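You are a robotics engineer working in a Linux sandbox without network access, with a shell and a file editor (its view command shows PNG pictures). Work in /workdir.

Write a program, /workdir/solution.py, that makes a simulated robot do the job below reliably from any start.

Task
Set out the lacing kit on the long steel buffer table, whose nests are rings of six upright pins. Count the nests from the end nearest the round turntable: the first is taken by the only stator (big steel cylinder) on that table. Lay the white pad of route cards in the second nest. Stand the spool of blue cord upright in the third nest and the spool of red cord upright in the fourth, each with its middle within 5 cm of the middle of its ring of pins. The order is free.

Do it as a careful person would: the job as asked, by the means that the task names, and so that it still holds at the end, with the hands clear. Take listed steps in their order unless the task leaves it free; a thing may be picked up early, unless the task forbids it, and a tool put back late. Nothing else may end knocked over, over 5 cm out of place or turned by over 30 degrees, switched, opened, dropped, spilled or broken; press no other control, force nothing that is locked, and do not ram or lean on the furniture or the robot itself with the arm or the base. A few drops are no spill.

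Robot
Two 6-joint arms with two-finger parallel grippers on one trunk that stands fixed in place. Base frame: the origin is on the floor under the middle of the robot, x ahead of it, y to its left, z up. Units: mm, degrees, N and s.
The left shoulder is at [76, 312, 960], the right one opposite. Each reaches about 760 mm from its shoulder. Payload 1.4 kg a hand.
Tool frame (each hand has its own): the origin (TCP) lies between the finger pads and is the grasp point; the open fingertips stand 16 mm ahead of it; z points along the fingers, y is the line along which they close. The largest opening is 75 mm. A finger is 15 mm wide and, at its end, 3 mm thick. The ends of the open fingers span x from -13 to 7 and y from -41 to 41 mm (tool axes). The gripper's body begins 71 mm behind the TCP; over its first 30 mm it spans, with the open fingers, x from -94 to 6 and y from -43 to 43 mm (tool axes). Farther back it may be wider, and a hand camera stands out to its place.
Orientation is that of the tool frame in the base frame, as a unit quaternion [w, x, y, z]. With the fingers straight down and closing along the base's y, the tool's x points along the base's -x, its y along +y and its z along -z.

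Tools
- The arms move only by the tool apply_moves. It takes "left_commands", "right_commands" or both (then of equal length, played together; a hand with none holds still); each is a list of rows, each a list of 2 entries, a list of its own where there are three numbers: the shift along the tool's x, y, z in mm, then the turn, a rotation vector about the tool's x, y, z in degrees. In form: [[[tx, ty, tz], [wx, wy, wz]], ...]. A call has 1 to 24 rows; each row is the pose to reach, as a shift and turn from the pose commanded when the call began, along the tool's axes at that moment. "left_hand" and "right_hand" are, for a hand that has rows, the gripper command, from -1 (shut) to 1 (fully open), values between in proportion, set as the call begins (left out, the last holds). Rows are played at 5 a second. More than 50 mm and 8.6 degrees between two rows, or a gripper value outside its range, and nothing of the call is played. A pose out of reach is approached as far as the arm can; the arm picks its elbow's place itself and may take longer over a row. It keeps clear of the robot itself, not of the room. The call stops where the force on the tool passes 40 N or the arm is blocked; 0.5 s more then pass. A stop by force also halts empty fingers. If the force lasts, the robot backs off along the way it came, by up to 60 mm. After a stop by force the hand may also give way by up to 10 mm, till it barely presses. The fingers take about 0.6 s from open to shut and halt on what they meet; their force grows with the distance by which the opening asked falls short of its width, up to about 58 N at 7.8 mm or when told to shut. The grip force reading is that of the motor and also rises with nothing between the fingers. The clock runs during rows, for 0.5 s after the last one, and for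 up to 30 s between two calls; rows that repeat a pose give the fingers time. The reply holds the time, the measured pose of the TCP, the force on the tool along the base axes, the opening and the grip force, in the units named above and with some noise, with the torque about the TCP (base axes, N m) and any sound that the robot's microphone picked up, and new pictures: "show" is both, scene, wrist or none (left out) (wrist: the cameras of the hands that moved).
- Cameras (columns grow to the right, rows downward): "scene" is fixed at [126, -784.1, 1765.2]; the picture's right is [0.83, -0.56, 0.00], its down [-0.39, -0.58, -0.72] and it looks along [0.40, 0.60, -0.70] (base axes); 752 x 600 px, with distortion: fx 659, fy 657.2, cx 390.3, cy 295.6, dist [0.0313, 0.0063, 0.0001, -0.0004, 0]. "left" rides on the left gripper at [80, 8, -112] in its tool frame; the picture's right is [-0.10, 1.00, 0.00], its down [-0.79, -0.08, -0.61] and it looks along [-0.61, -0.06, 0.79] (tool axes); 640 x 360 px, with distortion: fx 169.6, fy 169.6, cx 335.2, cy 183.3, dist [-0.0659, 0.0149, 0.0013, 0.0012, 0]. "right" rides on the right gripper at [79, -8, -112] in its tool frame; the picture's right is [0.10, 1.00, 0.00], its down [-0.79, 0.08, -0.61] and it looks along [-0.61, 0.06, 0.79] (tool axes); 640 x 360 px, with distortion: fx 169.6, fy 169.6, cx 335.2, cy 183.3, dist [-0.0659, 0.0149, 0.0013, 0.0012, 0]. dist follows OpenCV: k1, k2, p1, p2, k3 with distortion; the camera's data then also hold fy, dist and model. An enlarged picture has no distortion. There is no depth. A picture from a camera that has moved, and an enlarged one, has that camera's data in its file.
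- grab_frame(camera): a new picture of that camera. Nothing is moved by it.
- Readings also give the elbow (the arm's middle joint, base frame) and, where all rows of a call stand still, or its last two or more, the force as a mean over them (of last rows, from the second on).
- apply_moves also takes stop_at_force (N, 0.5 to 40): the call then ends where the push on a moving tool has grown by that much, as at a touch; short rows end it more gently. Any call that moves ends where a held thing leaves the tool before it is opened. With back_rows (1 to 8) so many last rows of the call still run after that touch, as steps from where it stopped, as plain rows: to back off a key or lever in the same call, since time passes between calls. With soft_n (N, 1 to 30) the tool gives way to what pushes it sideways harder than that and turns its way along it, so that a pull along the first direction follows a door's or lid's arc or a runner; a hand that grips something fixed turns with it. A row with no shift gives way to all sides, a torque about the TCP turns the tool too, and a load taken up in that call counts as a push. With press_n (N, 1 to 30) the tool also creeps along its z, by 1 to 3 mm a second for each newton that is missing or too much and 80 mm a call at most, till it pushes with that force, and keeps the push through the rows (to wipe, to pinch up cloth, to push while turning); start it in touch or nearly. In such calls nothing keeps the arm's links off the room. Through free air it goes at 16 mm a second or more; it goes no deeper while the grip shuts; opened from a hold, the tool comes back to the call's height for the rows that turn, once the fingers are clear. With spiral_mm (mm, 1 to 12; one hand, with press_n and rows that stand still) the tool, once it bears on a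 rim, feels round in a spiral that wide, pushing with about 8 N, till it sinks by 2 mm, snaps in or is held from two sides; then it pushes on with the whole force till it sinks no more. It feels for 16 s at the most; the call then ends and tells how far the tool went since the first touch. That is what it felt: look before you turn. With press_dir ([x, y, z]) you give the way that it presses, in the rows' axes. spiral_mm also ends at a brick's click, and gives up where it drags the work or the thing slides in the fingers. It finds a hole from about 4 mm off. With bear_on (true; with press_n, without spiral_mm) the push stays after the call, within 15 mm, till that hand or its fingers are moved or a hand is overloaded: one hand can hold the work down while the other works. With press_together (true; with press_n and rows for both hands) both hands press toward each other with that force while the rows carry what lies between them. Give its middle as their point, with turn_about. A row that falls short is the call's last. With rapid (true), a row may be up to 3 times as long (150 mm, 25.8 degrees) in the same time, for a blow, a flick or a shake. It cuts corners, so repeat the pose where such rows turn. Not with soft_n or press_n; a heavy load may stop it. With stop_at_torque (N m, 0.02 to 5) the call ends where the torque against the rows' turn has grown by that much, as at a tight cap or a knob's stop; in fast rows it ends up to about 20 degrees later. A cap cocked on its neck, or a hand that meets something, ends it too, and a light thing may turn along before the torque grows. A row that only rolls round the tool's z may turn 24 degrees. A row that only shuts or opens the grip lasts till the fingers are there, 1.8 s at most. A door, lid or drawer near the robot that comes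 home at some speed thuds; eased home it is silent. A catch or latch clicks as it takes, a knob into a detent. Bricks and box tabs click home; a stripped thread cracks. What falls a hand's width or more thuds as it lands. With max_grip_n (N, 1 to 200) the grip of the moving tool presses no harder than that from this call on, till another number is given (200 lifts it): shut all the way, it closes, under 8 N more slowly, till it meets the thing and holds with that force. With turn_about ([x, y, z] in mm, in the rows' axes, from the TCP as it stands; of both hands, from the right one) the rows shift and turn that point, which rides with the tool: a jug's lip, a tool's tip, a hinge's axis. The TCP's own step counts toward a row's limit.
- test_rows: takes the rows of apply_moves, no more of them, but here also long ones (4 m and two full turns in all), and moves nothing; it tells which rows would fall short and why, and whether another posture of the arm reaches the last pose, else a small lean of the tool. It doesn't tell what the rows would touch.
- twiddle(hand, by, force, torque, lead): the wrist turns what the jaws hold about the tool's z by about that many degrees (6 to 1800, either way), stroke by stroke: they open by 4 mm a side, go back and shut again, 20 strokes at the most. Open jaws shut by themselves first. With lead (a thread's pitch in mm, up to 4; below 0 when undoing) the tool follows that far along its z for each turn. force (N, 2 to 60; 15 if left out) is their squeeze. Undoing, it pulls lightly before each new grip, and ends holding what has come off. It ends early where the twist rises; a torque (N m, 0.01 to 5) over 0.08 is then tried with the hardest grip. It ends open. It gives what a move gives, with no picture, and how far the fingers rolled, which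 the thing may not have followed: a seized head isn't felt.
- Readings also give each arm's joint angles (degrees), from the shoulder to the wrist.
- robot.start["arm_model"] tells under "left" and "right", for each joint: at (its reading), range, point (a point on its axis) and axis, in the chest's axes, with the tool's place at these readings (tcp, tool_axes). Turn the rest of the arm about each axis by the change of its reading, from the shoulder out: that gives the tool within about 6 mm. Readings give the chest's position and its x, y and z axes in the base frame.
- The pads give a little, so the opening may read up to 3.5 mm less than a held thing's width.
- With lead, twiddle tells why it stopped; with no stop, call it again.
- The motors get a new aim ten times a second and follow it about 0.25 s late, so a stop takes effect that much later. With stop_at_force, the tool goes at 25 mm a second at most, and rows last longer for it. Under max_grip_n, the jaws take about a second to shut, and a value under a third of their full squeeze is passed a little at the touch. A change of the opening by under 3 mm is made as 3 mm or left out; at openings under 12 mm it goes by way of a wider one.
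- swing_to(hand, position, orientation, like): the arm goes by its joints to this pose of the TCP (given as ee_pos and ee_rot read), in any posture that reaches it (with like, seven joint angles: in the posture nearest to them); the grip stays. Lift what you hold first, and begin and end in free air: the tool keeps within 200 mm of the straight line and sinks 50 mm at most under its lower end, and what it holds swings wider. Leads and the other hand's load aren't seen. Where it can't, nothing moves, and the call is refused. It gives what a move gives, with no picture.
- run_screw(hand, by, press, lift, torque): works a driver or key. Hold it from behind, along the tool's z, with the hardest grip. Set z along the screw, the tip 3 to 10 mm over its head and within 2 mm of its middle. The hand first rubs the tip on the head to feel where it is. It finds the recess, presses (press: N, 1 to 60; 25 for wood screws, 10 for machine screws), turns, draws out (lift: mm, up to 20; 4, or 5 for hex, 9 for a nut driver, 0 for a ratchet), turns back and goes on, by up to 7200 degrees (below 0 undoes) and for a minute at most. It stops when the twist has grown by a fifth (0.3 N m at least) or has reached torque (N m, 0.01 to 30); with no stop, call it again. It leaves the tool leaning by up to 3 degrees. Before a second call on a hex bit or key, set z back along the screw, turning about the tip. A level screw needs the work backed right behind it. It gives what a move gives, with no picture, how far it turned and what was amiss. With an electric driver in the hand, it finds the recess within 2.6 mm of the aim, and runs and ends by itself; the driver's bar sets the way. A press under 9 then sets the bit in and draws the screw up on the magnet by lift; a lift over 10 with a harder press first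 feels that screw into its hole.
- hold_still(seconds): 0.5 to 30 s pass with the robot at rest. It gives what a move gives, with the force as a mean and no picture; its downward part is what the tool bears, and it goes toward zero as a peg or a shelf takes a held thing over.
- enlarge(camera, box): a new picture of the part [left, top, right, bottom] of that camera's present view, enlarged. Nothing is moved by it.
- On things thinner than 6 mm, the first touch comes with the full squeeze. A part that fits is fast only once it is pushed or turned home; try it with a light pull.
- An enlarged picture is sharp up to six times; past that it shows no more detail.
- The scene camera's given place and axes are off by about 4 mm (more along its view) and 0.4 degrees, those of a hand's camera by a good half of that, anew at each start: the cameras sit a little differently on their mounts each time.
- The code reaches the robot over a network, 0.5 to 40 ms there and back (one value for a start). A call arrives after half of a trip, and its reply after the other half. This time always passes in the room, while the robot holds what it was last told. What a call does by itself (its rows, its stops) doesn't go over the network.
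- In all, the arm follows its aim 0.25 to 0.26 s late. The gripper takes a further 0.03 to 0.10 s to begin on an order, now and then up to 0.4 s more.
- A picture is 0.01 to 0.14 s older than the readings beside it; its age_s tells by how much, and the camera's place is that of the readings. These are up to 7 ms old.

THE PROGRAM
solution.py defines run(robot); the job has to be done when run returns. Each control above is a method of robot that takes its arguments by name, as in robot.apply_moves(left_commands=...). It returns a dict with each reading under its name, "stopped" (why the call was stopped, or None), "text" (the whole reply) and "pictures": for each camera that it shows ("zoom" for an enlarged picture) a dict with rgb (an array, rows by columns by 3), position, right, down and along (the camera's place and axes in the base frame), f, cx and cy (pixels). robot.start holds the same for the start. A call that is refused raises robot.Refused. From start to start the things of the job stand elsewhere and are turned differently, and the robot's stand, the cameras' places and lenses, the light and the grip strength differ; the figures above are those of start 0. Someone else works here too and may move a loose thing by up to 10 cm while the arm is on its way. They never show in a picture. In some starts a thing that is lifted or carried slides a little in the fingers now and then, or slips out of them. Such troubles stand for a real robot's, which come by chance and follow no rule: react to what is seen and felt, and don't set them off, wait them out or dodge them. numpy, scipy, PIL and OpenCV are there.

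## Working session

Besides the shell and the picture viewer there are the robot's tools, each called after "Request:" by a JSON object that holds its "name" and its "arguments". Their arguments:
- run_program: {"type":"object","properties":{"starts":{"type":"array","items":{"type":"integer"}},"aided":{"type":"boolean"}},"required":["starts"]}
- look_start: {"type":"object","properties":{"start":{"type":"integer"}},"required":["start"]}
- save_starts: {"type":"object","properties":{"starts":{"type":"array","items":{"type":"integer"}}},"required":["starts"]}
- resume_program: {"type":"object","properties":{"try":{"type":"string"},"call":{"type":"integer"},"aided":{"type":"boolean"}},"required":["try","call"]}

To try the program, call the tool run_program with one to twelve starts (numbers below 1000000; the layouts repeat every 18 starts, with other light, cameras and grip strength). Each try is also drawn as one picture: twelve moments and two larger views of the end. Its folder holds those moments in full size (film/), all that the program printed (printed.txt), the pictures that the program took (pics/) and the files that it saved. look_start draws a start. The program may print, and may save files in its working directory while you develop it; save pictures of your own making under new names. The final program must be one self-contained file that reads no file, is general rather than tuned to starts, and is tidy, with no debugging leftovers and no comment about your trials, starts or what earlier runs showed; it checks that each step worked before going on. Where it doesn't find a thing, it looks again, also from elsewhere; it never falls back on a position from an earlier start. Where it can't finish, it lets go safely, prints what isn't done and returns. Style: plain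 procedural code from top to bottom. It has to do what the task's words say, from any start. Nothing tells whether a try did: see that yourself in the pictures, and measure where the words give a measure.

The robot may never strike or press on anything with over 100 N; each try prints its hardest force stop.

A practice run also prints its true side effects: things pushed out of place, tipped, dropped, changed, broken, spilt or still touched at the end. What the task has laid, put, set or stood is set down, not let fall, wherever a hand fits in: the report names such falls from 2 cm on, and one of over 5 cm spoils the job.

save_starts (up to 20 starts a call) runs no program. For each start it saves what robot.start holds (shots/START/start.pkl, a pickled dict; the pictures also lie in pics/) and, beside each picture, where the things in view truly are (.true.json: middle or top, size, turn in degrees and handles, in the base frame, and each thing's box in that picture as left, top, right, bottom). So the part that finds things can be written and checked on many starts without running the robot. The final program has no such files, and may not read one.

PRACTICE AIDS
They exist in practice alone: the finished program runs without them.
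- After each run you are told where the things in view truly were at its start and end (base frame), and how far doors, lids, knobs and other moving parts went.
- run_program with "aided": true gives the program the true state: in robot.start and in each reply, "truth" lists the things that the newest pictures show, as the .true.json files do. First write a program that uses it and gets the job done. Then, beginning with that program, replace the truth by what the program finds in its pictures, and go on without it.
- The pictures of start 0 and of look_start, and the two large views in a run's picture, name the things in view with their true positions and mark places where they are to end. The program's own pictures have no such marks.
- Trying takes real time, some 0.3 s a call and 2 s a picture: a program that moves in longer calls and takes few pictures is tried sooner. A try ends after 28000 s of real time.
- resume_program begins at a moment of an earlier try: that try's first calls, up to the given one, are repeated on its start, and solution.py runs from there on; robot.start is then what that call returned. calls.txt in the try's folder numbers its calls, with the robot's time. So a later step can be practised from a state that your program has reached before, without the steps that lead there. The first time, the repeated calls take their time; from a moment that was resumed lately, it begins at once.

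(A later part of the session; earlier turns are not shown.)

```bash
cd /workdir; wc -l src/*.py; cat src/c_task.py
```

```text
   577 src/a_base.py
   339 src/b_arm.py
   586 src/c_task.py
    59 src/core0.py
    71 src/dbg.py
    31 src/e1.py
    62 src/e2.py
    61 src/e3.py
    18 src/e4.py
    20 src/e5.py
    18 src/e6.py
   163 src/k1.py
  1502 src/main.py
   286 src/v1.py
    37 src/v2.py
  3830 total


# ---------------------------------------------------------------- Keeping track of the things

def right_way_round(spool, last):
    """A spool's ends look alike. The top of one that has fallen over is the end away from where it last stood."""
    if spool is None or last is None or tilt_of(spool) < 45:
        return spool
    top = last[:3, 2] if tilt_of(last) > 45 else (carry(spool, SPOOL_MIDDLE) - last[:3, 3]) * [1, 1, 0]
    return spool if spool[:3, 2] @ top > 0 else other_end(spool)


def find(view, table, name, last):
    return find_pad(view, table, last) if name == "pad" else right_way_round(find_spool(view, table, name, last), last)


def sight(cell, view, name):
    """Notes where the thing is in this view. If it isn't seen, the arms still keep clear of where it last was."""
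    T = None if view is None else find(view, cell.table, name, cell.things[name])
    cell.seen[name] = T is not None
    if T is not None:
        cell.things[name] = T
    return T is not None


def survey(cell):
    """Takes both hands out of the way and looks at all the things with the scene camera."""
    for hand in SIDE:
        park(cell, hand)
    view = scene_view(cell)
    for name in NEST_OF:
        sight(cell, view, name)


def search(cell, name):
    """Looks for a thing with the hands' cameras, nest by nest. False if it isn't seen."""
    looks = {"red": [("right", 3), ("right", 4), ("left", 2)],
             "blue": [("left", 2), ("right", 3), ("right", 2), ("right", 4)],
             "pad": [("left", 1), ("left", 2), ("right", 3)]}[name]
    for hand, number in looks:
        place = carry(cell.table, nest(number) + (STATOR_TOP if number == 1 else 30) * UP)
        if sight(cell, lookout(cell, hand, place), name):
            return True
    print(f"The {NAMES[name]} is nowhere to be seen")
    return False


def in_place(cell, name):
    """Whether the thing is seen in its nest. One that has fallen there has still to be taken up and set down."""
    if not cell.seen[name] or name in cell.dropped:
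        return False
    T = cell.things[name]
    off = local(cell.table, T[:3, 3]) - nest(NEST_OF[name])
    return size(off[:2]) < 38 and off[2] < 9 and tilt_of(T) < 5


def take_hold(cell, hand, name, opening, force):
    """Shuts the fingers on the thing. False, with the fingers open again, if they don't hold it."""
    arm = cell.arms[hand]
    before = arm.width
    arm.load, arm.in_hand = name, np.linalg.inv(tool(cell, hand)) @ cell.things[name]
    set_opening(cell, hand, opening, force)
    if not holding(cell, hand):
        print(f"The {hand} hand shut to {arm.width} mm and doesn't hold the {NAMES[name]}")
        let_go(cell, hand, before)
        return False
    cell.dropped.discard(name)
    return True


def let_go(cell, hand, opening):
    """Opens the fingers. Where the thing is then has to be seen anew."""
    arm = cell.arms[hand]
    if holding(cell, hand):
        cell.things[arm.load] = tool(cell, hand) @ arm.in_hand
    cell.seen[arm.load], arm.load = False, None
    set_opening(cell, hand, opening)


def is_down(cell, hand):
    """Whether the hand still holds its load, and that has come down to the table."""
    arm = cell.arms[hand]
    balls = thing_balls(arm.load, tool(cell, hand) @ arm.in_hand)
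    return holding(cell, hand) and min(balls[:, 2] - balls[:, 3]) < TABLE_Z + 5


def lower_till_it_bears(cell, hand):
    """Lets the hand sink till it, or what it holds, bears lightly on something."""
    arm = cell.arms[hand]
    for _ in range(12):
        height = arm.read[2, 3]
        note(cell, cell.robot.apply_moves(**{hand + "_commands": [STILL] * 8}, press_n=3,
                                          press_dir=(-arm.read[2, :3]).tolist()))
        arm.rest = arm.read
        if height - arm.read[2, 3] < 4:
            return


# ---------------------------------------------------------------- The spools

# A spool is held by its top flange. A seat is where the flange's middle lies between the fingers, as the tool's
# x and z, and how much less safe that is than the first; the others keep the fingers further from the pins.
SEATS = np.array([[-17, -12, 0], [-10, -12, 1], [-4, -12, 3], [-7, -4, 3], [-2, -4, 5], [-4, 2, 7], [-3, 7, 13]])
PITCHES = np.arange(12, 85, 4)
CARRY_HEIGHT = TABLE_Z + 145

# The fingers are told to shut only a little further than the flange lets them, so that they can't fling it away.
# In the loose grip a spool swings plumb by its own weight; so one that has fallen over is stood up.
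SPOOL_SQUEEZE, FIRM_GRIP, LOOSE_GRIP = 62.0, 20.0, 4.0


def flange_of(spools):
    return carry(spools, (SPOOL_HEIGHT - FLANGE / 2) * UP)


def eased(poses, degrees):
    """The poses with a steep tool pitched up by at most so many degrees, for the sake of its reach."""
    z = poses[..., :3, 2]
    spin = np.clip(pitch_of(z) - 44, 0, max(degrees, 0))[..., None] * unit(np.cross(z, UP))
    return pose(turn(spin) @ poses[..., :3, :3], poses[..., :3, 3])


def backed_off(grips, axes, distance, rise=0):
    """Poses on the way in to a spool. The way is nearly square to its axis, so that the fingertips pass its rim."""
    z = grips[..., :3, 2]
    inward, along = unit(z - dot(z, axes) * axes), np.clip(dot(z, axes), -0.5, 0.5)
    way = along * axes + np.sqrt(1 - along ** 2) * inward
    return eased(shifted(grips, rise * UP - distance * way), 0.3 * (distance + rise - 15))


def lifted(grips):
    return eased(shifted(grips, 30 * UP), 10)


def raised(grips):
    """Poses in which a spool hangs clear of the pins; the tool is pitched up a little, for the sake of its reach."""
    z = grips[..., :3, 2]
    pitch = np.interp(pitch_of(z), [10, 50, 68], [0, 40, 22])
    return pose(facing(azimuth_of(z), pitch), grips[..., :3, 3] * [1, 1, 0] + CARRY_HEIGHT * UP)


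def best_grips(cell, hand, colour, spools, seats):
    """For a spool at each of these poses and for each pitch of the tool: how good the best grip is, and that grip."""
    offset, side, seat = grid(range(-84, 85, 6), [1, -1], range(len(seats))).T
    seat = seats[seat.astype(int)]
    flanges = flange_of(spools)[:, None, None]
    z = facing(azimuth_of(flanges - arm_base(hand)) + offset, PITCHES[:, None])[..., 2]
    axes = np.broadcast_to(spools[:, None, None, :3, 2], z.shape)
    y = side[:, None] * unit(np.cross(axes, z))
    x = np.cross(y, z)
    grips = pose(np.stack([x, y, z], -1), flanges - seat[:, :1] * x - seat[:, 1:2] * z)

    clear_of_palm = dot(axes, z) < np.where(dot(axes, x) < 0, 0.72, 0.15)
    room_at, room = room_around(cell, hand, colour, FULL_OPENING), np.zeros(z.shape[:-1])
    some = clear_of_palm[..., 0] & (x[..., 2] < 0.15)
    room[some] = room_at(grips[some])
    some = room > 0
    if some.any():
        near, axes = grips[some], axes[some]
        way_in = [backed_off(near, axes, distance) for distance in (20, 40, 60)] + [backed_off(near, axes, 70, 45)]
        way_up = [lifted(near), *np.moveaxis(between(lifted(near), raised(near), 2), 1, 0)]
        room[some] = np.minimum(room[some], room_at(np.stack(way_in + way_up)).min(0))
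    merit = np.sqrt(22 * room.clip(0, 22)) - 0.03 * np.abs(offset) - 0.1 * np.abs(PITCHES[:, None] - 48) - seat[:, 2]
    merit[room < 1] = -np.inf
    return merit.max(-1), np.take_along_axis(grips, merit.argmax(-1)[..., None, None, None], 2)[:, :, 0]


def free_spots(cell, colour, spots):
    """Poses of a spool that stands clear of all else at those of the spots, given in the table's frame."""
    feet = carry(cell.table, spots)
    free = gaps(shifted(cell.table, -100 * UP), obstacles(cell, colour), feet + 10 * UP) > SPOOL_RADIUS + 14
    return pose(position=feet[free])


def best_pair(hand, spool, takes, spots, stands, worth):
    """The best way for this hand to take the spool and stand it at one of the spots, each of which has its worth."""
    stand_merit = np.minimum(stands[0], worth)[:, None]
    tilt = np.abs(PITCHES[:, None] - PITCHES) * (tilt_of(spool) < 45)
    merit = np.minimum(takes[0].T, stand_merit) + 0.1 * stand_merit - 0.3 * tilt
    spot, hold, stance = np.unravel_index(merit.argmax(), merit.shape)
    return SimpleNamespace(merit=merit.max(), hand=hand, spool=spool, grip=takes[1][0, hold], drag=None,
                           foot=spots[spot, :3, 3], stance=stands[1][spot, stance])


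def plan_spool(cell, colour, spool):
    """Which hand takes the spool and how, and where and how it sets it down: in its nest or, where that can't
    be done well in one go, at a spot from which it can be taken on. None if there is no way."""
    middle = nest(NEST_OF[colour])
    goals = free_spots(cell, colour, middle + np.vstack([[0, 0, 0], circle(12, 0, 6), circle(24, 0, 8)]))
    if len(goals) == 0:
        return None
    off_middle = 0.25 * size(goals[:, :3, 3] - carry(cell.table, middle))[:, None]
    takes = {hand: best_grips(cell, hand, colour, spool[None], SEATS) for hand in SIDE}
    ends = {hand: best_grips(cell, hand, colour, goals, SEATS[:1]) for hand in SIDE}
    plans = [best_pair(hand, spool, takes[hand], goals, (ends[hand][0] - off_middle, ends[hand][1]), np.inf)
             for hand in SIDE]
    between_arms = local(cell.table, [0, 0, 0])[1] + np.arange(-130, 131, 20)
    spots = free_spots(cell, colour, grid(np.arange(-80, 61, 20), between_arms, [0]))
    if max(plan.merit for plan in plans) < 13 and len(spots):
        stops = {hand: best_grips(cell, hand, colour, spots, SEATS[:1]) for hand in SIDE}
        onward = np.max([np.minimum(stops[hand][0].max(1), ends[hand][0].max()) for hand in SIDE], 0)[:, None]
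        for hand in SIDE:
            plans.append(best_pair(hand, spool, takes[hand], spots, stops[hand], onward))
            plans[-1].merit -= 7
    plan = max(plans, key=lambda plan: plan.merit)
    return plan if np.isfinite(plan.merit) else None


def plan_drag(cell, colour, hand):
    """How this hand drags a fallen spool by its foot to where its top is easier to reach, or None."""
    spool = other_end(cell.things[colour])
    merits, grips = best_grips(cell, hand, colour, spool[None], SEATS)
    if not np.isfinite(merits.max()):
        return None
    grip = grips[0, merits.argmax()]
    drags = grid(range(-140, 21, 20), range(-80, 81, 20), [0], [0], [0], range(-60, 61, 20))
    ends, in_hand = moved(grip, drags), np.linalg.inv(grip) @ cell.things[colour]
    ways, spools = shifted(between(grip, ends, 8), 8 * UP), ends @ in_hand
    room_at = room_around(cell, hand, colour, FULL_OPENING)
    room = np.minimum(room_at(ways).min(1), room_at(backed_off(ends, -spools[:, :3, 2], 60)))
    balls = thing_balls(colour, in_hand)
    free = gaps(shifted(cell.table, -100 * UP), obstacles(cell, colour), carry(ways, balls[None, :, :3])) - balls[:, 3]
    free = (free.min(2) - np.linspace(-3, 4, 8)).min(1)
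    on_table = np.abs(local(cell.table, carry(spools, SPOOL_MIDDLE))[:, 0]) < TABLE_HALF - 60
    good = np.flatnonzero((room > 2) & (free > 0) & on_table)
    good = good[::len(good) // 60 + 1]
    if len(good) == 0:
        return None
    onward = np.max([best_grips(cell, taker, colour, spools[good], SEATS[::3])[0].max(1) for taker in SIDE], 0)
    merit = np.minimum(onward, merits.max()) + 0.1 * (onward + room[good].clip(0, 15)) - 0.01 * size(drags[good]) - 7
    plan = SimpleNamespace(merit=merit.max(), hand=hand, spool=spool, grip=grip, drag=drags[good[merit.argmax()]])
    return plan if np.isfinite(plan.merit) else None


def choose_plan(cell, colour):
    """The best next step for the spool, or None. A fallen one is stood on its top only if there is no other way."""
    spool = cell.things[colour]
    plan = plan_spool(cell, colour, spool)
    if tilt_of(spool) < 45 or (plan and plan.merit > 10):
        return plan
    plans = [plan, *(plan_drag(cell, colour, hand) for hand in SIDE)]
    if any(plans):
        return max(filter(None, plans), key=lambda plan: plan.merit)
    plan = plan_spool(cell, colour, other_end(spool))
    if plan:
        cell.things[colour] = plan.spool
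    return plan


def grip_as_seen(cell, colour, plan):
    """The planned grip on the spool where it is now seen. None if that is far from where it was."""
    if not sight(cell, hand_view(cell, plan.hand), colour):
        return None
    seen = right_way_round(cell.things[colour], plan.spool)
    step = np.r_[flange_of(seen) - flange_of(plan.spool), swing(plan.spool[:3, 2], seen[:3, 2])]
    return nudged(plan.grip, step, flange_of(plan.spool)) if size(step[:3]) < 14 and size(step[3:]) < 8 else None


def close_in(cell, colour, plan):
    """Brings the open fingers round the spool, looking at each step. False if that fails or the spool has moved."""
    hand, axis = plan.hand, plan.spool[:3, 2]
    for back in (60, 42, 0):
        grip = grip_as_seen(cell, colour, plan)
        if grip is None:
            print(f"The {NAMES[colour]} isn't where it was")
            return False
        aside = grip[:3, 1] * dot(grip[:3, 1], grip[:3, 3] - tool(cell, hand)[:3, 3])
        lined_up = back > 0 or settle(cell, hand, shifted(tool(cell, hand), aside), [99, 0.8, 99])
        goal = backed_off(grip, axis, back)
        if not (lined_up and follow(cell, hand, [goal], 15, stop_at_force=25)
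                and settle(cell, hand, goal, [3, 1.2, 4] if back else [3, 3, 3], stop_at_force=25)):
            return False
    return True


def hang(cell, hand):
    """Lets the held spool swing plumb in a loose grip, and grips it firmly again."""
    arm = cell.arms[hand]
    set_opening(cell, hand, SPOOL_SQUEEZE, LOOSE_GRIP)
    cell.robot.hold_still(seconds=1)
    set_opening(cell, hand, SPOOL_SQUEEZE, FIRM_GRIP)
    T = tool(cell, hand) @ arm.in_hand
    arm.in_hand = np.linalg.inv(tool(cell, hand)) @ nudged(T, np.r_[0, 0, 0, swing(T[:3, 2], UP)], flange_of(T))


def grip_spool(cell, colour, plan, force):
    """Goes to the spool and grips it. False, with the hand drawn back, if it gets no hold."""
    hand, axis = plan.hand, plan.spool[:3, 2]
    outside = backed_off(plan.grip, axis, 70, 45)
    set_opening(cell, hand, FULL_OPENING)
    if not travel(cell, hand, outside):
        return False
    if close_in(cell, colour, plan) and take_hold(cell, hand, colour, SPOOL_SQUEEZE, force):
        return True
    if size(tool(cell, hand)[:3, 3] - outside[:3, 3]) > 20:
        follow(cell, hand, [backed_off(plan.grip, axis, 60), outside], 15)
    return False


def leave_spool(cell, hand, axis):
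    """Opens the fingers, draws the hand back and looks at the spool."""
    colour = cell.arms[hand].load
    let_go(cell, hand, FULL_OPENING)
    T = tool(cell, hand)
    follow(cell, hand, [backed_off(T, axis, 60), backed_off(T, axis, 70, 45)], 15)
    sight(cell, hand_view(cell, hand), colour)


def drag_spool(cell, colour, plan):
    """Grips the fallen spool, draws it along the table and lets it go there."""
    hand = plan.hand
    print(f"The {hand} hand drags the fallen {NAMES[colour]} by {plan.drag[:2]}")
    if grip_spool(cell, colour, plan, FIRM_GRIP):
        T = shifted(tool(cell, hand), 12 * UP)
        follow(cell, hand, [T, moved(T, plan.drag)], 8, stop_at_force=25)
    if holding(cell, hand):
        lower_till_it_bears(cell, hand)
        leave_spool(cell, hand, (tool(cell, hand) @ cell.arms[hand].in_hand)[:3, 2])


def check_spool(cell, hand):
    """Looks how the spool sits in the hand. False if it isn't there."""
    arm = cell.arms[hand]
    view = hand_view(cell, hand)
    if view is not None:
        T, axle = tool(cell, hand) @ arm.in_hand, tool(cell, hand)[:3, 1]
        fit = partial(fit_spool, view, grey_gradient(view), cord_colour(view, arm.load))
        fits = [fit(nudged(T, np.r_[0, 0, 0, angle * axle], flange_of(T)), flange_of(T), [5, 5, 5, 6, 6, 6])
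                for angle in (0, -15, 15, -30, 30)]
        T, score = max(fits, key=lambda fit: fit[1])
        if score > 1:
            arm.in_hand = np.linalg.inv(tool(cell, hand)) @ T
    return holding(cell, hand)


def standing_pose(cell, hand, plan):
    """The tool pose, turned about as planned, that stands the held spool on the table as upright as room allows."""
    in_hand = cell.arms[hand].in_hand
    righting = swing((plan.stance @ in_hand)[:3, 2], UP)
    poses = pose(turn(np.linspace(1, 0, 6)[:, None] * righting) @ plan.stance[:3, :3])
    spools = poses @ in_hand
    poses[:, :3, 3] = plan.foot - spools[:, :3, 3] + SPOOL_RADIUS * np.sin(np.radians(tilt_of(spools)))[:, None] * UP
    room = room_around(cell, hand, cell.arms[hand].load, FULL_OPENING)(np.stack([poses, shifted(poses, 35 * UP)])).min(0)
    return poses[(np.minimum(room, 12) - 0.4 * tilt_of(spools) - 30 * (room < 2)).argmax()]


def stand_spool(cell, colour, plan):
    """Carries the held spool to its place, stands it there and draws the hand back."""
    hand, arm = plan.hand, cell.arms[plan.hand]
    if not (travel(cell, hand, raised(plan.stance)) and check_spool(cell, hand)
            and follow(cell, hand, [shifted(standing_pose(cell, hand, plan), rise * UP) for rise in (35, 18)], 20)):
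        return
    if tilt_of(tool(cell, hand) @ arm.in_hand) > 15:
        hang(cell, hand)
    if not (check_spool(cell, hand) and follow(cell, hand, [shifted(standing_pose(cell, hand, plan), 10 * UP)], 5)):
        return
    lower_till_it_bears(cell, hand)
    if is_down(cell, hand) or (check_spool(cell, hand) and is_down(cell, hand)):
        leave_spool(cell, hand, UP)


def carry_spool(cell, colour, plan):
    """Grips the spool, lifts it and stands it at its new place."""
    hand, fallen = plan.hand, tilt_of(plan.spool) > 10
    print(f"The {hand} hand takes the {NAMES[colour]} from {plan.spool[:2, 3].round()} to {plan.foot[:2].round()}")
    if grip_spool(cell, colour, plan, LOOSE_GRIP if fallen else FIRM_GRIP):
        T = tool(cell, hand)
        if follow(cell, hand, [lifted(T), raised(T)], 12) and settle(cell, hand, raised(T), 12) and fallen:
            hang(cell, hand)
    for _ in range(3):
        if holding(cell, hand):
            stand_spool(cell, colour, plan)


def move_spool(cell, colour):
    """Takes the spool to its nest, or a step nearer to it. False if there is no way to do that."""
    for _ in range(4):
        plan = choose_plan(cell, colour)
        if plan is None:
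            print(f"There is no way to move the {NAMES[colour]}")
            return False
        if not cell.arms[plan.hand].calibrated:
            sight(cell, lookout(cell, plan.hand, carry(plan.spool, SPOOL_MIDDLE)), colour)
        elif park(cell, other(plan.hand)):
            (carry_spool if plan.drag is None else drag_spool)(cell, colour, plan)
        if cell.arms[plan.hand].load or not cell.seen[colour] or in_place(cell, colour):
            break
    return True


# ---------------------------------------------------------------- The pad

PAD_OPENING, RELEASE_OPENING = 44.0, 32.0


def along_tool(T, distance):
    return shifted(T, distance * T[..., :3, 2])


def pad_grips(cell, hand):
    """Tool poses that pinch the pad by its faces where it overhangs, best first, and how good each is."""
    P = cell.things["pad"]
    rim, outward = pad_rim(12)
    spots = np.vstack([rim - depth * outward for depth in (10, 16)])
    spot, azimuth, roll = grid(range(len(spots)), range(0, 360, 10), [-90, 90]).T
    grips = pose(facing(azimuth, 0, roll), spots[spot.astype(int)])
    hold = (PAD_HALF - np.abs(carry(grips, [[[0, 0, 14], [-9, 0, 0], [3, 0, 0]]])))[..., :2].min((1, 2))
    good = (hold > 4) & (local(grips, rim[None])[..., 2].min(1) > -46)
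    grips, hold = P @ grips[good], hold[good]
    room_at = room_around(cell, hand, "pad", PAD_OPENING)
    room = np.min([room_at(along_tool(grips, -back)) for back in (0, 35, 70)] + [room_at(shifted(grips, 25 * UP))], 0)
    merit = np.minimum(room, 12) + 0.6 * np.minimum(hold, 12) - 0.08 * size(grips[:, :3, 3] - P[:3, 3])
    order = [i for i in np.argsort(-merit) if room[i] > 4]
    return grips[order], merit[order]


def plan_laying(cell, hand, in_hand):
    """How to lay the pad in its nest, and how good that way is. The pad is stood aslant on its far edge; then
    the opened fingers sink and draw back, so that its near edge slides down the lower one."""
    sides = np.array([[1, 0, 0], [0, 1, 0], [-1, 0, 0], [0, -1, 0]])
    far = sides[(sides @ in_hand[2, :3]).argmax()]
    half = np.abs(far) @ PAD_HALF
    middle = carry(cell.table, nest(NEST_OF["pad"]))
    offset, slant = grid(range(-80, 81, 5), range(35, 71, 5)).T
    azimuth = azimuth_of(middle - arm_base(hand)) + offset
    ahead = turn(azimuth[:, None] * UP)[:, :, 0]
    hinge = middle + (half - 24) * ahead
    rotation = turn(slant[:, None] * np.cross(UP, ahead)) @ turn((azimuth - azimuth_of(far))[:, None] * UP)
    touch = pose(rotation, hinge - rotation @ (half * far - PAD_HALF * UP)) @ np.linalg.inv(in_hand)
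    tip = carry(touch, [-np.array([3, np.sign(in_hand[1, 2]) * RELEASE_OPENING / 2, -16])])[:, 0]
    low = shifted(touch, ahead * (dot(hinge - tip, ahead) - 2 * half + 6) + (TABLE_Z + 13 - tip[:, 2:]) * UP)
    out = shifted(low, 3 * UP - 18 * ahead)
    steps = np.stack([shifted(touch, 75 * UP), touch, low, out, shifted(along_tool(out, -30), 50 * UP)], 1)
    room = ease(cell.arms[hand], gripper_balls(hand, RELEASE_OPENING), shifted(cell.table, -20 * UP), obstacles(cell, "pad"),
                np.concatenate([steps[:, :1], between(steps[:, :-1], steps[:, 1:], 2).reshape(len(steps), -1, 4, 4)], 1))
    merit = np.minimum(room.min(1), 20) - 0.15 * np.abs(slant - 55) - 0.02 * np.abs(offset)
    return steps[merit.argmax()], merit.max()


def plan_pad(cell, hand):
    """The grip with which the pad is best taken and laid, or None."""
    grips, merits = pad_grips(cell, hand)
    layings = np.array([plan_laying(cell, hand, np.linalg.inv(grip) @ cell.things["pad"])[1] for grip in grips[:10]])
    return grips[(merits[:10] + 0.5 * layings - 100 * (layings < 0)).argmax()] if np.any(layings >= 0) else None


def pad_unmoved(cell, view):
    last = cell.things["pad"]
    T = None if view is None else find_pad(view, cell.table, last)
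    return T is not None and size(T[:3, 3] - last[:3, 3]) < 10


def take_pad(cell, hand, grip):
    """Makes sure that the pad still lies where it was seen, pinches it and lifts it."""
    outside, near = along_tool(grip, -75), along_tool(grip, -45)
    set_opening(cell, hand, PAD_OPENING)
    if not travel(cell, hand, shifted(outside, 85 * UP)):
        return
    view = hand_view(cell, hand)
    if not (pad_unmoved(cell, scene_view(cell)) or pad_unmoved(cell, view)):
        print("The pad isn't where it was")
        return
    if (follow(cell, hand, [outside, near], 20) and settle(cell, hand, near, [3, 4, 5]) and hand_view(cell, hand)
            and follow(cell, hand, [near, grip], 12) and settle(cell, hand, grip, [2.5, 2, 3])
            and take_hold(cell, hand, "pad", 0, FULL_GRIP)):
        follow(cell, hand, [shifted(grip, 25 * UP)], 10)
    else:
        follow(cell, hand, [outside], 15)


def lay_pad(cell, hand):
    """Carries the held pad to its nest, lays it there and draws the hand back."""
    arm = cell.arms[hand]
    (above, touch, low, out, away), _ = plan_laying(cell, hand, arm.in_hand)
    if not (travel(cell, hand, above) and holding(cell, hand)):
        return False
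    hand_view(cell, hand)
    if not (follow(cell, hand, [above, shifted(touch, 15 * UP)], 15) and holding(cell, hand)):
        return False
    hand_view(cell, hand)
    if not settle(cell, hand, shifted(touch, 12 * UP), [4, 4, 4]):
        return False
    lower_till_it_bears(cell, hand)
    if not is_down(cell, hand):
        return False
    let_go(cell, hand, RELEASE_OPENING)
    follow(cell, hand, [low, out], 8)
    follow(cell, hand, [away], 15)
    sight(cell, hand_view(cell, hand), "pad")
    return True


def move_pad(cell):
    """Takes the pad to its nest. False if there is no way to do that."""
    hand, middle = "left", carry(cell.table, nest(NEST_OF["pad"]))
    if gaps(shifted(cell.table, -100 * UP), obstacles(cell, "pad"), middle[None] + 10 * UP)[0] < 95:
        print("The pad's nest isn't free")
        return False
    if not cell.arms[hand].calibrated:
        lookout(cell, hand, middle + 30 * UP)
    grip = plan_pad(cell, hand)
    if grip is None:
        print("There is no way to move the pad")
        return False
    print(f"The {hand} hand takes the pad from {cell.things['pad'][:3, 3].round()}")
    take_pad(cell, hand, grip)
    for _ in range(3):
        if holding(cell, hand):
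            lay_pad(cell, hand)
    return True


# ---------------------------------------------------------------- The job

def begin(robot):
    """What is known of the robot and the table at the start, or None if the table isn't found."""
    picture = robot.start["pictures"]["scene"]
    for _ in range(4):
        table = find_table(as_view(picture, camera_pose(picture)))
        if table is not None:
            break
        picture = robot.grab_frame(camera="scene")["pictures"]["scene"]
    else:
        return None
    level = pose(turn(azimuth_of(table[:3, 0]) * UP), carry(table, nest(3)) * [1, 1, 0] + TABLE_Z * UP)
    cell = SimpleNamespace(robot=robot, table=level @ pose(position=-nest(3)), arms={},
                           things=dict.fromkeys(NEST_OF), seen=dict.fromkeys(NEST_OF, False), dropped=set())
    cell.scene_camera = cell.table @ np.linalg.inv(table) @ camera_pose(picture)
    for hand in SIDE:
        cell.arms[hand] = SimpleNamespace(hand=hand, twist=np.eye(3), offset=np.zeros(3), calibrated=False,
                                          mount_errors=[], lookouts=[], load=None, in_hand=None, parked=True)
    note(cell, robot.start)
    for hand, arm in cell.arms.items():
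        arm.rest, arm.mount = arm.read, np.linalg.inv(arm.read) @ camera_pose(robot.start["pictures"][hand])
    return cell


def empty_hands(cell):
    """Opens a hand that has lost its load; what a hand still holds is first lowered till it rests on something."""
    for hand, arm in cell.arms.items():
        if not arm.load:
            continue
        cell.dropped.add(arm.load)
        if holding(cell, hand):
            print(f"The {hand} hand puts the {NAMES[arm.load]} down where it is")
            lower_till_it_bears(cell, hand)
            let_go(cell, hand, FULL_OPENING)
            follow(cell, hand, [shifted(along_tool(tool(cell, hand), -50), 20 * UP)], 15)
        else:
            print(f"The {NAMES[arm.load]} has slipped out of the {hand} hand")
            if arm.load != "pad":
                cell.things[arm.load] = pose(position=tool(cell, hand)[:3, 3] * [1, 1, 0] + TABLE_Z * UP)
            let_go(cell, hand, FULL_OPENING)


def set_out(cell):
    """Moves the first thing that isn't in its place, again and again, till all are or it has been tried enough."""
    tries_left = dict.fromkeys(NEST_OF, 9)
    while True:
        survey(cell)
        name = next((name for name in NEST_OF if tries_left[name] > 0
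                     and not ((cell.seen[name] or search(cell, name)) and in_place(cell, name))), None)
        if name is None:
            return
        went_on = cell.seen[name] and (move_pad(cell) if name == "pad" else move_spool(cell, name))
        tries_left[name] -= 1 if went_on else 4
        empty_hands(cell)


def run(robot):
    cell = begin(robot)
    if cell is None:
        print("Not done: the buffer table wasn't found, and nothing has been moved")
        return
    for _ in range(3):
        try:
            empty_hands(cell)
            set_out(cell)
            for hand in SIDE:
                park(cell, hand)
            break
        except robot.Refused as refusal:
            print(f"A call was refused: {refusal}")
    for name, number in NEST_OF.items():
        print(f"The {NAMES[name]} is in nest {number}" if in_place(cell, name)
              else f"Not done: the {NAMES[name]} hasn't been set down in nest {number}")
```

```bash
cd /workdir; ls runs/043_start1; cat runs/043_start1/printed.txt | tail -30; tail -80 runs/043_start1/log.txt
```

```text
calls.txt
film
film.png
log.txt
pics
printed.txt
solution.py
state001_move_spool.pkl
state022_stand_spool.pkl
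state029_move_spool.pkl
state045_stand_spool.pkl
state057_move_spool.pkl
state074_stand_spool.pkl
state080_move_spool.pkl
state095_stand_spool.pkl
state127_stand_spool.pkl
state139_move_pad.pkl
state149_lay_pad.pkl
state160_lay_pad.pkl
state170_lay_pad.pkl
state189_move_pad.pkl
state191_move_pad.pkl
view001.pkl
view002.pkl
view003.pkl
view004.pkl
view005.pkl
view006.pkl
view007.pkl
view008.pkl
view009.pkl
view010.pkl
view011.pkl
view012.pkl
view013.pkl
view014.pkl
view015.pkl
view016.pkl
view017.pkl
view018.pkl
view019.pkl
view020.pkl
view021.pkl
view022.pkl
view023.pkl
view024.pkl
view025.pkl
view026.pkl
view027.pkl
view028.pkl
view029.pkl
view030.pkl
view031.pkl
view032.pkl
view033.pkl
view034.pkl
view035.pkl
view036.pkl
view037.pkl
The right hand takes the red spool from [ 510. -253.] to [ 530. -506.]
The red spool has slipped out of the right hand
The right hand takes the red spool from [ 533. -427.] to [ 530. -506.]
The red spool isn't where it was
The right hand takes the red spool from [ 488. -455.] to [ 530. -506.]
The left hand takes the blue spool from [605. 118.] to [473. 128.]
The blue spool has slipped out of the left hand
The left hand takes the blue spool from [559. 108.] to [473. 128.]
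The right hand takes the blue spool from [474. 128.] to [ 532. -201.]
The left hand takes the pad from [ 530.  346. 1210.]
The left hand puts the pad down where it is
The left arm stopped: it fell short
The left arm stopped: stopped in row 5 (left hand): the force on the tool passed its limit at 40 N (the readings are from after the stop); the commanded pose is now the measured one
There is no way to move the pad
There is no way to move the pad
The red spool is in nest 4
The blue spool is in nest 3
Not done: the pad hasn't been set down in nest 2
   . plan_route ends 113 60 least 53
   . follow left True go [ 201.8 -258.1  170.7  -52.1  -73.     7.6] miss [-1.3  2.3 -3.7  0.4  0.3  0.2] slack 25
   . view028   . hand_view left True tool [ 430.8  243.2 1289.8] off [ -4.9 -11.   -2.3] tw [1.  0.2 2.6] w 44.0
   . follow left True go [ 29.4  17.6 -78.7  -1.1   0.6   0.3] miss [-0.2 -0.8 -6.1  0.3  0.5 -0.1] slack 24
   . follow left True go [ 0.2  0.8  6.1 -0.3 -0.5  0.1] miss [-0.2 -0.6 -0.4  0.1 -0.2 -0.1] slack 24
   . view029   . hand_view left True tool [ 462.3  259.5 1210.3] off [ -2.6 -11.7  -2.8] tw [0.6 0.2 2.8] w 44.0
   . follow left True go [37.3 23.1  0.4 -0.1 -0.2  0.1] miss [-0.8 -0.3 -1.  -0.2  0.3 -0. ] slack 24
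   . take_hold True w 8.7 f 54.0 at [ 499.1  282.2 1210.1] inhand [-40.6  -1.4  58.3]
   . follow left True go [ 0.5  0.4 25.6  0.3 -0.2  0. ] miss [ 1.3 -0.7 -8.5  0.   1.5 -0. ] slack 24
   . lay_pad at call 149
   . plan_route ends -5 37 least 3
   . follow left True go [ -33.2 -187.7  -82.3   31.8   46.4  -61.5] miss [-0.1 -1.   2.5  0.2 -0.5  0.3] slack 27
   . view030   . hand_view left True tool [ 465.8   96.5 1147.2] off [-4.5 -8.5 -2.9] tw [-0.1 -0.6  3.2] w 8.7
   . follow left True go [  1.9  -2.3 -62.3  -1.2   0.7  -0.7] miss [ 6.1 -3.3 10.  -0.6 -1.9 -0. ] slack 43
   . view031   . hand_view left True tool [ 474.9   91.7 1094.6] off [-3.4 -7.8 -3. ] tw [ 0.  -0.4  3.1] w 8.7
   . follow left True go [ -7.2   2.5 -12.7   0.8   1.9   0.1] miss [ 6.3 -2.  10.9 -1.  -2.4 -0.2] slack 44
   . follow left True go [ -6.3   2.  -10.9   1.    2.4   0.2] miss [ 6.3 -2.  10.7 -0.9 -2.3 -0.1] slack 44
   . follow left True go [ -6.3   2.  -10.7   0.9   2.3   0.1] miss [ 5.7 -3.2 10.6 -0.9 -2.3 -0.1] slack 44
   . follow left True go [ -5.7   3.2 -10.6   0.9   2.3   0.1] miss [ 5.7 -2.2 10.3 -1.  -2.5 -0.1] slack 44
   . follow left True go [ -5.7   2.2 -10.3   1.    2.5   0.1] miss [ 5.3 -2.9  9.7 -1.  -2.3 -0. ] slack 44
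   . lower_till_it_bears at [ 472.7   91.4 1090.2] low 18.9 w 8.7
   . lay_pad at call 160
   . plan_route ends 19 37 least 20
   . follow left True go [-5.   2.8 54.7  1.1  2.7 -0.1] miss [-10.8   5.2 -33.1   3.    7.   -0.3] slack 28
   . view032   . hand_view left True tool [ 456.9   99.9 1112.8] off [-3.5 -7.4 -2.2] tw [-0.  -0.6  3. ] w 8.7
   . follow left True go [ 10.7  -5.7 -27.9  -3.   -6.9   0.1] miss [ 4.1 -0.3  8.8 -0.5 -1.8  0.2] slack 43
   . view033   . hand_view left True tool [ 471.8   93.7 1093.8] off [-3.4 -7.5 -2.1] tw [ 0.2 -0.5  3. ] w 8.7
   . follow left True go [ -4.2   0.5 -11.9   0.7   1.9  -0.1] miss [ 4.3 -0.5 10.2 -0.9 -2.3  0.1] slack 44
   . follow left True go [ -4.3   0.5 -10.2   0.9   2.3  -0.1] miss [ 3.7 -1.2  9.9 -0.8 -2.2  0. ] slack 44
   . follow left True go [-3.7  1.2 -9.9  0.8  2.2 -0. ] miss [ 3.5 -2.2  9.5 -0.9 -2.1 -0.2] slack 44
   . follow left True go [-3.5  2.2 -9.5  0.9  2.1  0.2] miss [ 3.6 -1.9  9.1 -0.7 -2.   0. ] slack 44
   . follow left True go [-3.6  1.9 -9.1  0.7  2.  -0. ] miss [ 3.8 -1.1  9.2 -0.8 -1.9  0.1] slack 44
   . lower_till_it_bears at [ 471.5   93.3 1090.3] low 18.5 w 8.7
   . lay_pad at call 170
   . plan_route ends 19 37 least 20
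   . follow left True go [-3.9  0.9 54.6  0.9  2.1 -0.1] miss [ -3.9   1.3 -34.5   2.7   6.5   0.5] slack 27
   . view034   . hand_view left True tool [ 463.8   95.4 1111. ] off [-3.3 -7.7 -1.6] tw [ 0.1 -0.8  3. ] w 8.7
   . follow left True go [  3.8  -1.3 -26.   -2.9  -6.3  -0.6] miss [ 2.5 -1.4  8.7 -0.6 -1.2  0.1] slack 43
   . view035   . hand_view left True tool [ 470.3   92.5 1094.1] off [-3.1 -7.7 -1.1] tw [ 0.3 -0.7  2.9] w 8.7
   . follow left True go [ -2.7   1.7 -12.1   0.8   1.3  -0.1] miss [ 3.8 -3.  10.1 -1.  -2.1 -0. ] slack 44
   . follow left True go [ -3.8   3.  -10.1   1.    2.1   0. ] miss [ 4.1 -2.4  9.5 -0.9 -2.1 -0. ] slack 44
   . follow left True go [-4.1  2.4 -9.5  0.9  2.1  0. ] miss [ 3.5 -2.3  9.2 -0.9 -2.  -0.2] slack 44
   . follow left True go [-3.5  2.3 -9.2  0.9  2.   0.2] miss [ 3.1 -1.6  8.  -0.8 -1.8 -0.2] slack 44
   . follow left True go [-3.1  1.6 -8.   0.8  1.8  0.2] miss [ 3.2 -1.2  7.6 -0.7 -1.8 -0.1] slack 44
   . lower_till_it_bears at [ 470.4   92.9 1089.2] low 17.2 w 8.7
The left hand puts the pad down where it is
   . lower_till_it_bears at [ 470.5   92.9 1089. ] low 17.0 w 8.7
The left arm stopped: it fell short
   . follow left False go [-24.5  10.2  62.4  -0.    0.    0. ] miss [-30.5  11.8 -42.8   5.3  13.5  -0.1] slack 21
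   . text time_s: 329.8 | left_ee_pos: [389.2, 133.8, 1054.6] | left_ee_rot: [0.108, -0.299, 0.943, -0.1] | left_contact_force: [-3.0, 1.3, -3.0] | left_wrist_torque: [-0.02, -0.05, -0.06] | left_gripper_width: 74.8 | left_grip_force: 0.0 | left_joint angles: [20.5, 13.0, 0.0, 73.8, 76.4, 88.7, 55.9] | left_elbow: [133.9, 272.0, 1217.0] | right_ee_pos: [317.9, -389.2, 1129.3] | right_ee_rot: [0.485, 0.129, 0.859, -0.095] | right_contact_force: [0.6, 0.1, 0.4] | right_wrist_torque: [0.01, -0.03, -0.04] | right_gripper_width: 75.0 | right_grip_force: 0.0 | right_joint angles: [-17.8, -36.0, 0.0, 112.3, 44.4, 91.6, -1.6] | right_elbow: [-68.9, -259.1, 1174.1] | left joints allow a turn about the tool's z [-20.4   9.1  72.9  66.7  -1.6 -56. ]
   . plan_route ends 1 118 least -2
The left arm stopped: stopped in row 5 (left hand): the force on the tool passed its limit at 40 N (the readings are from after the stop); the commanded pose is now the measured one
   . follow left False go [-152.5  380.7   76.5   42.9  -29.2   24. ] miss [ 164.3 -380.   -77.1  -49.4   14.9  -36.1] slack 44
   . text time_s: 332.4 | left_ee_pos: [401.0, 134.5, 1054.0] | left_ee_rot: [0.19, -0.259, 0.917, -0.236] | left_contact_force: [1.6, -1.7, -0.3] | left_wrist_torque: [-0.1, -0.07, -0.01] | left_gripper_width: 74.8 | left_grip_force: 0.1 | left_joint angles: [16.0, -0.2, 0.0, 95.5, 50.9, 79.0, 50.9] | left_elbow: [77.9, 295.1, 1224.0] | right_ee_pos: [318.0, -388.8, 1129.4] | right_ee_rot: [0.485, 0.129, 0.859, -0.095] | right_contact_force: [-1.1, -0.7, -0.4] | right_wrist_torque: [-0.02, -0.03, 0.01] | right_gripper_width: 75.0 | right_grip_force: 0.0 | right_joint angles: [-17.8, -36.0, 0.0, 112.3, 44.4, 91.6, -1.6] | right_elbow: [-68.9, -259.1, 1174.1] | left joints allow a turn about the tool's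 [ 51.4 -34.7 111.3  44.1  -0.9  -2.2]
   . find red [ 532.3 -506.4 1000. ] tilt 0 yaw 0 rel [ 2.2 -0.5  0. ]
   . find blue [ 534.  -199.8  999.9] tilt 0 yaw 0 rel [ 2.3  1.1 -0.1]
   . find pad None rel None
   . plan_route ends 7 51 least 10
   . follow left True go [ 26.6 164.3 265.4 111.6 -17.2 -50.3] miss [ 1.6 -9.2 -2.4  3.3  3.4  0.3] slack 35
   . view036   . hand_view left True tool [ 424.7  279.5 1320.6] off [ -4.5 -10.1   3.6] tw [-1.2 -0.5  2.2] w 74.8
   . find pad None rel None
   . plan_route ends 42 68 least 35
   . follow left True go [ -10.7 -130.7 -147.6  -84.2    9.8   -2.2] miss [-5.2  5.4  1.8  2.5  0.8  0.8] slack 37
   . view037   . hand_view left True tool [ 410.4  158.3 1169.9] off [-3.  -6.1 -1.2] tw [-0.2 -0.6  3.1] w 74.8
   . find pad [ 511.9   86.  1004.5] tilt 0 yaw 23 rel [-21.1 -18.2   4.5]
   . move_pad at call 189
There is no way to move the pad
   . plan_route ends 93 118 least 83
   . follow left True go [-176.9  348.5  -39.9   -0.6   -7.6   72.7] miss [-2.6  0.   5.1  0.8  0.8  0.6] slack 44
   . find red [ 532.6 -506.9 1000. ] tilt 0 yaw -0 rel [ 2.5 -1.1 -0. ]
   . find blue [ 534.1 -199.4  999.8] tilt 0 yaw -0 rel [ 2.5  1.5 -0.2]
   . find pad [ 512.7   87.2 1004.2] tilt 1 yaw 22 rel [-20.3 -17.1   4.2]
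   . move_pad at call 191
There is no way to move the pad
   . find red [ 532.6 -507.1 1000. ] tilt 0 yaw -0 rel [ 2.5 -1.2  0. ]
   . find blue [ 534.1 -199.8  999.9] tilt 0 yaw -0 rel [ 2.4  1.1 -0.1]
   . find pad [ 512.9   87.  1004. ] tilt 1 yaw 22 rel [-20.1 -17.2   4. ]
The red spool is in nest 4
The blue spool is in nest 3
Not done: the pad hasn't been set down in nest 2
```

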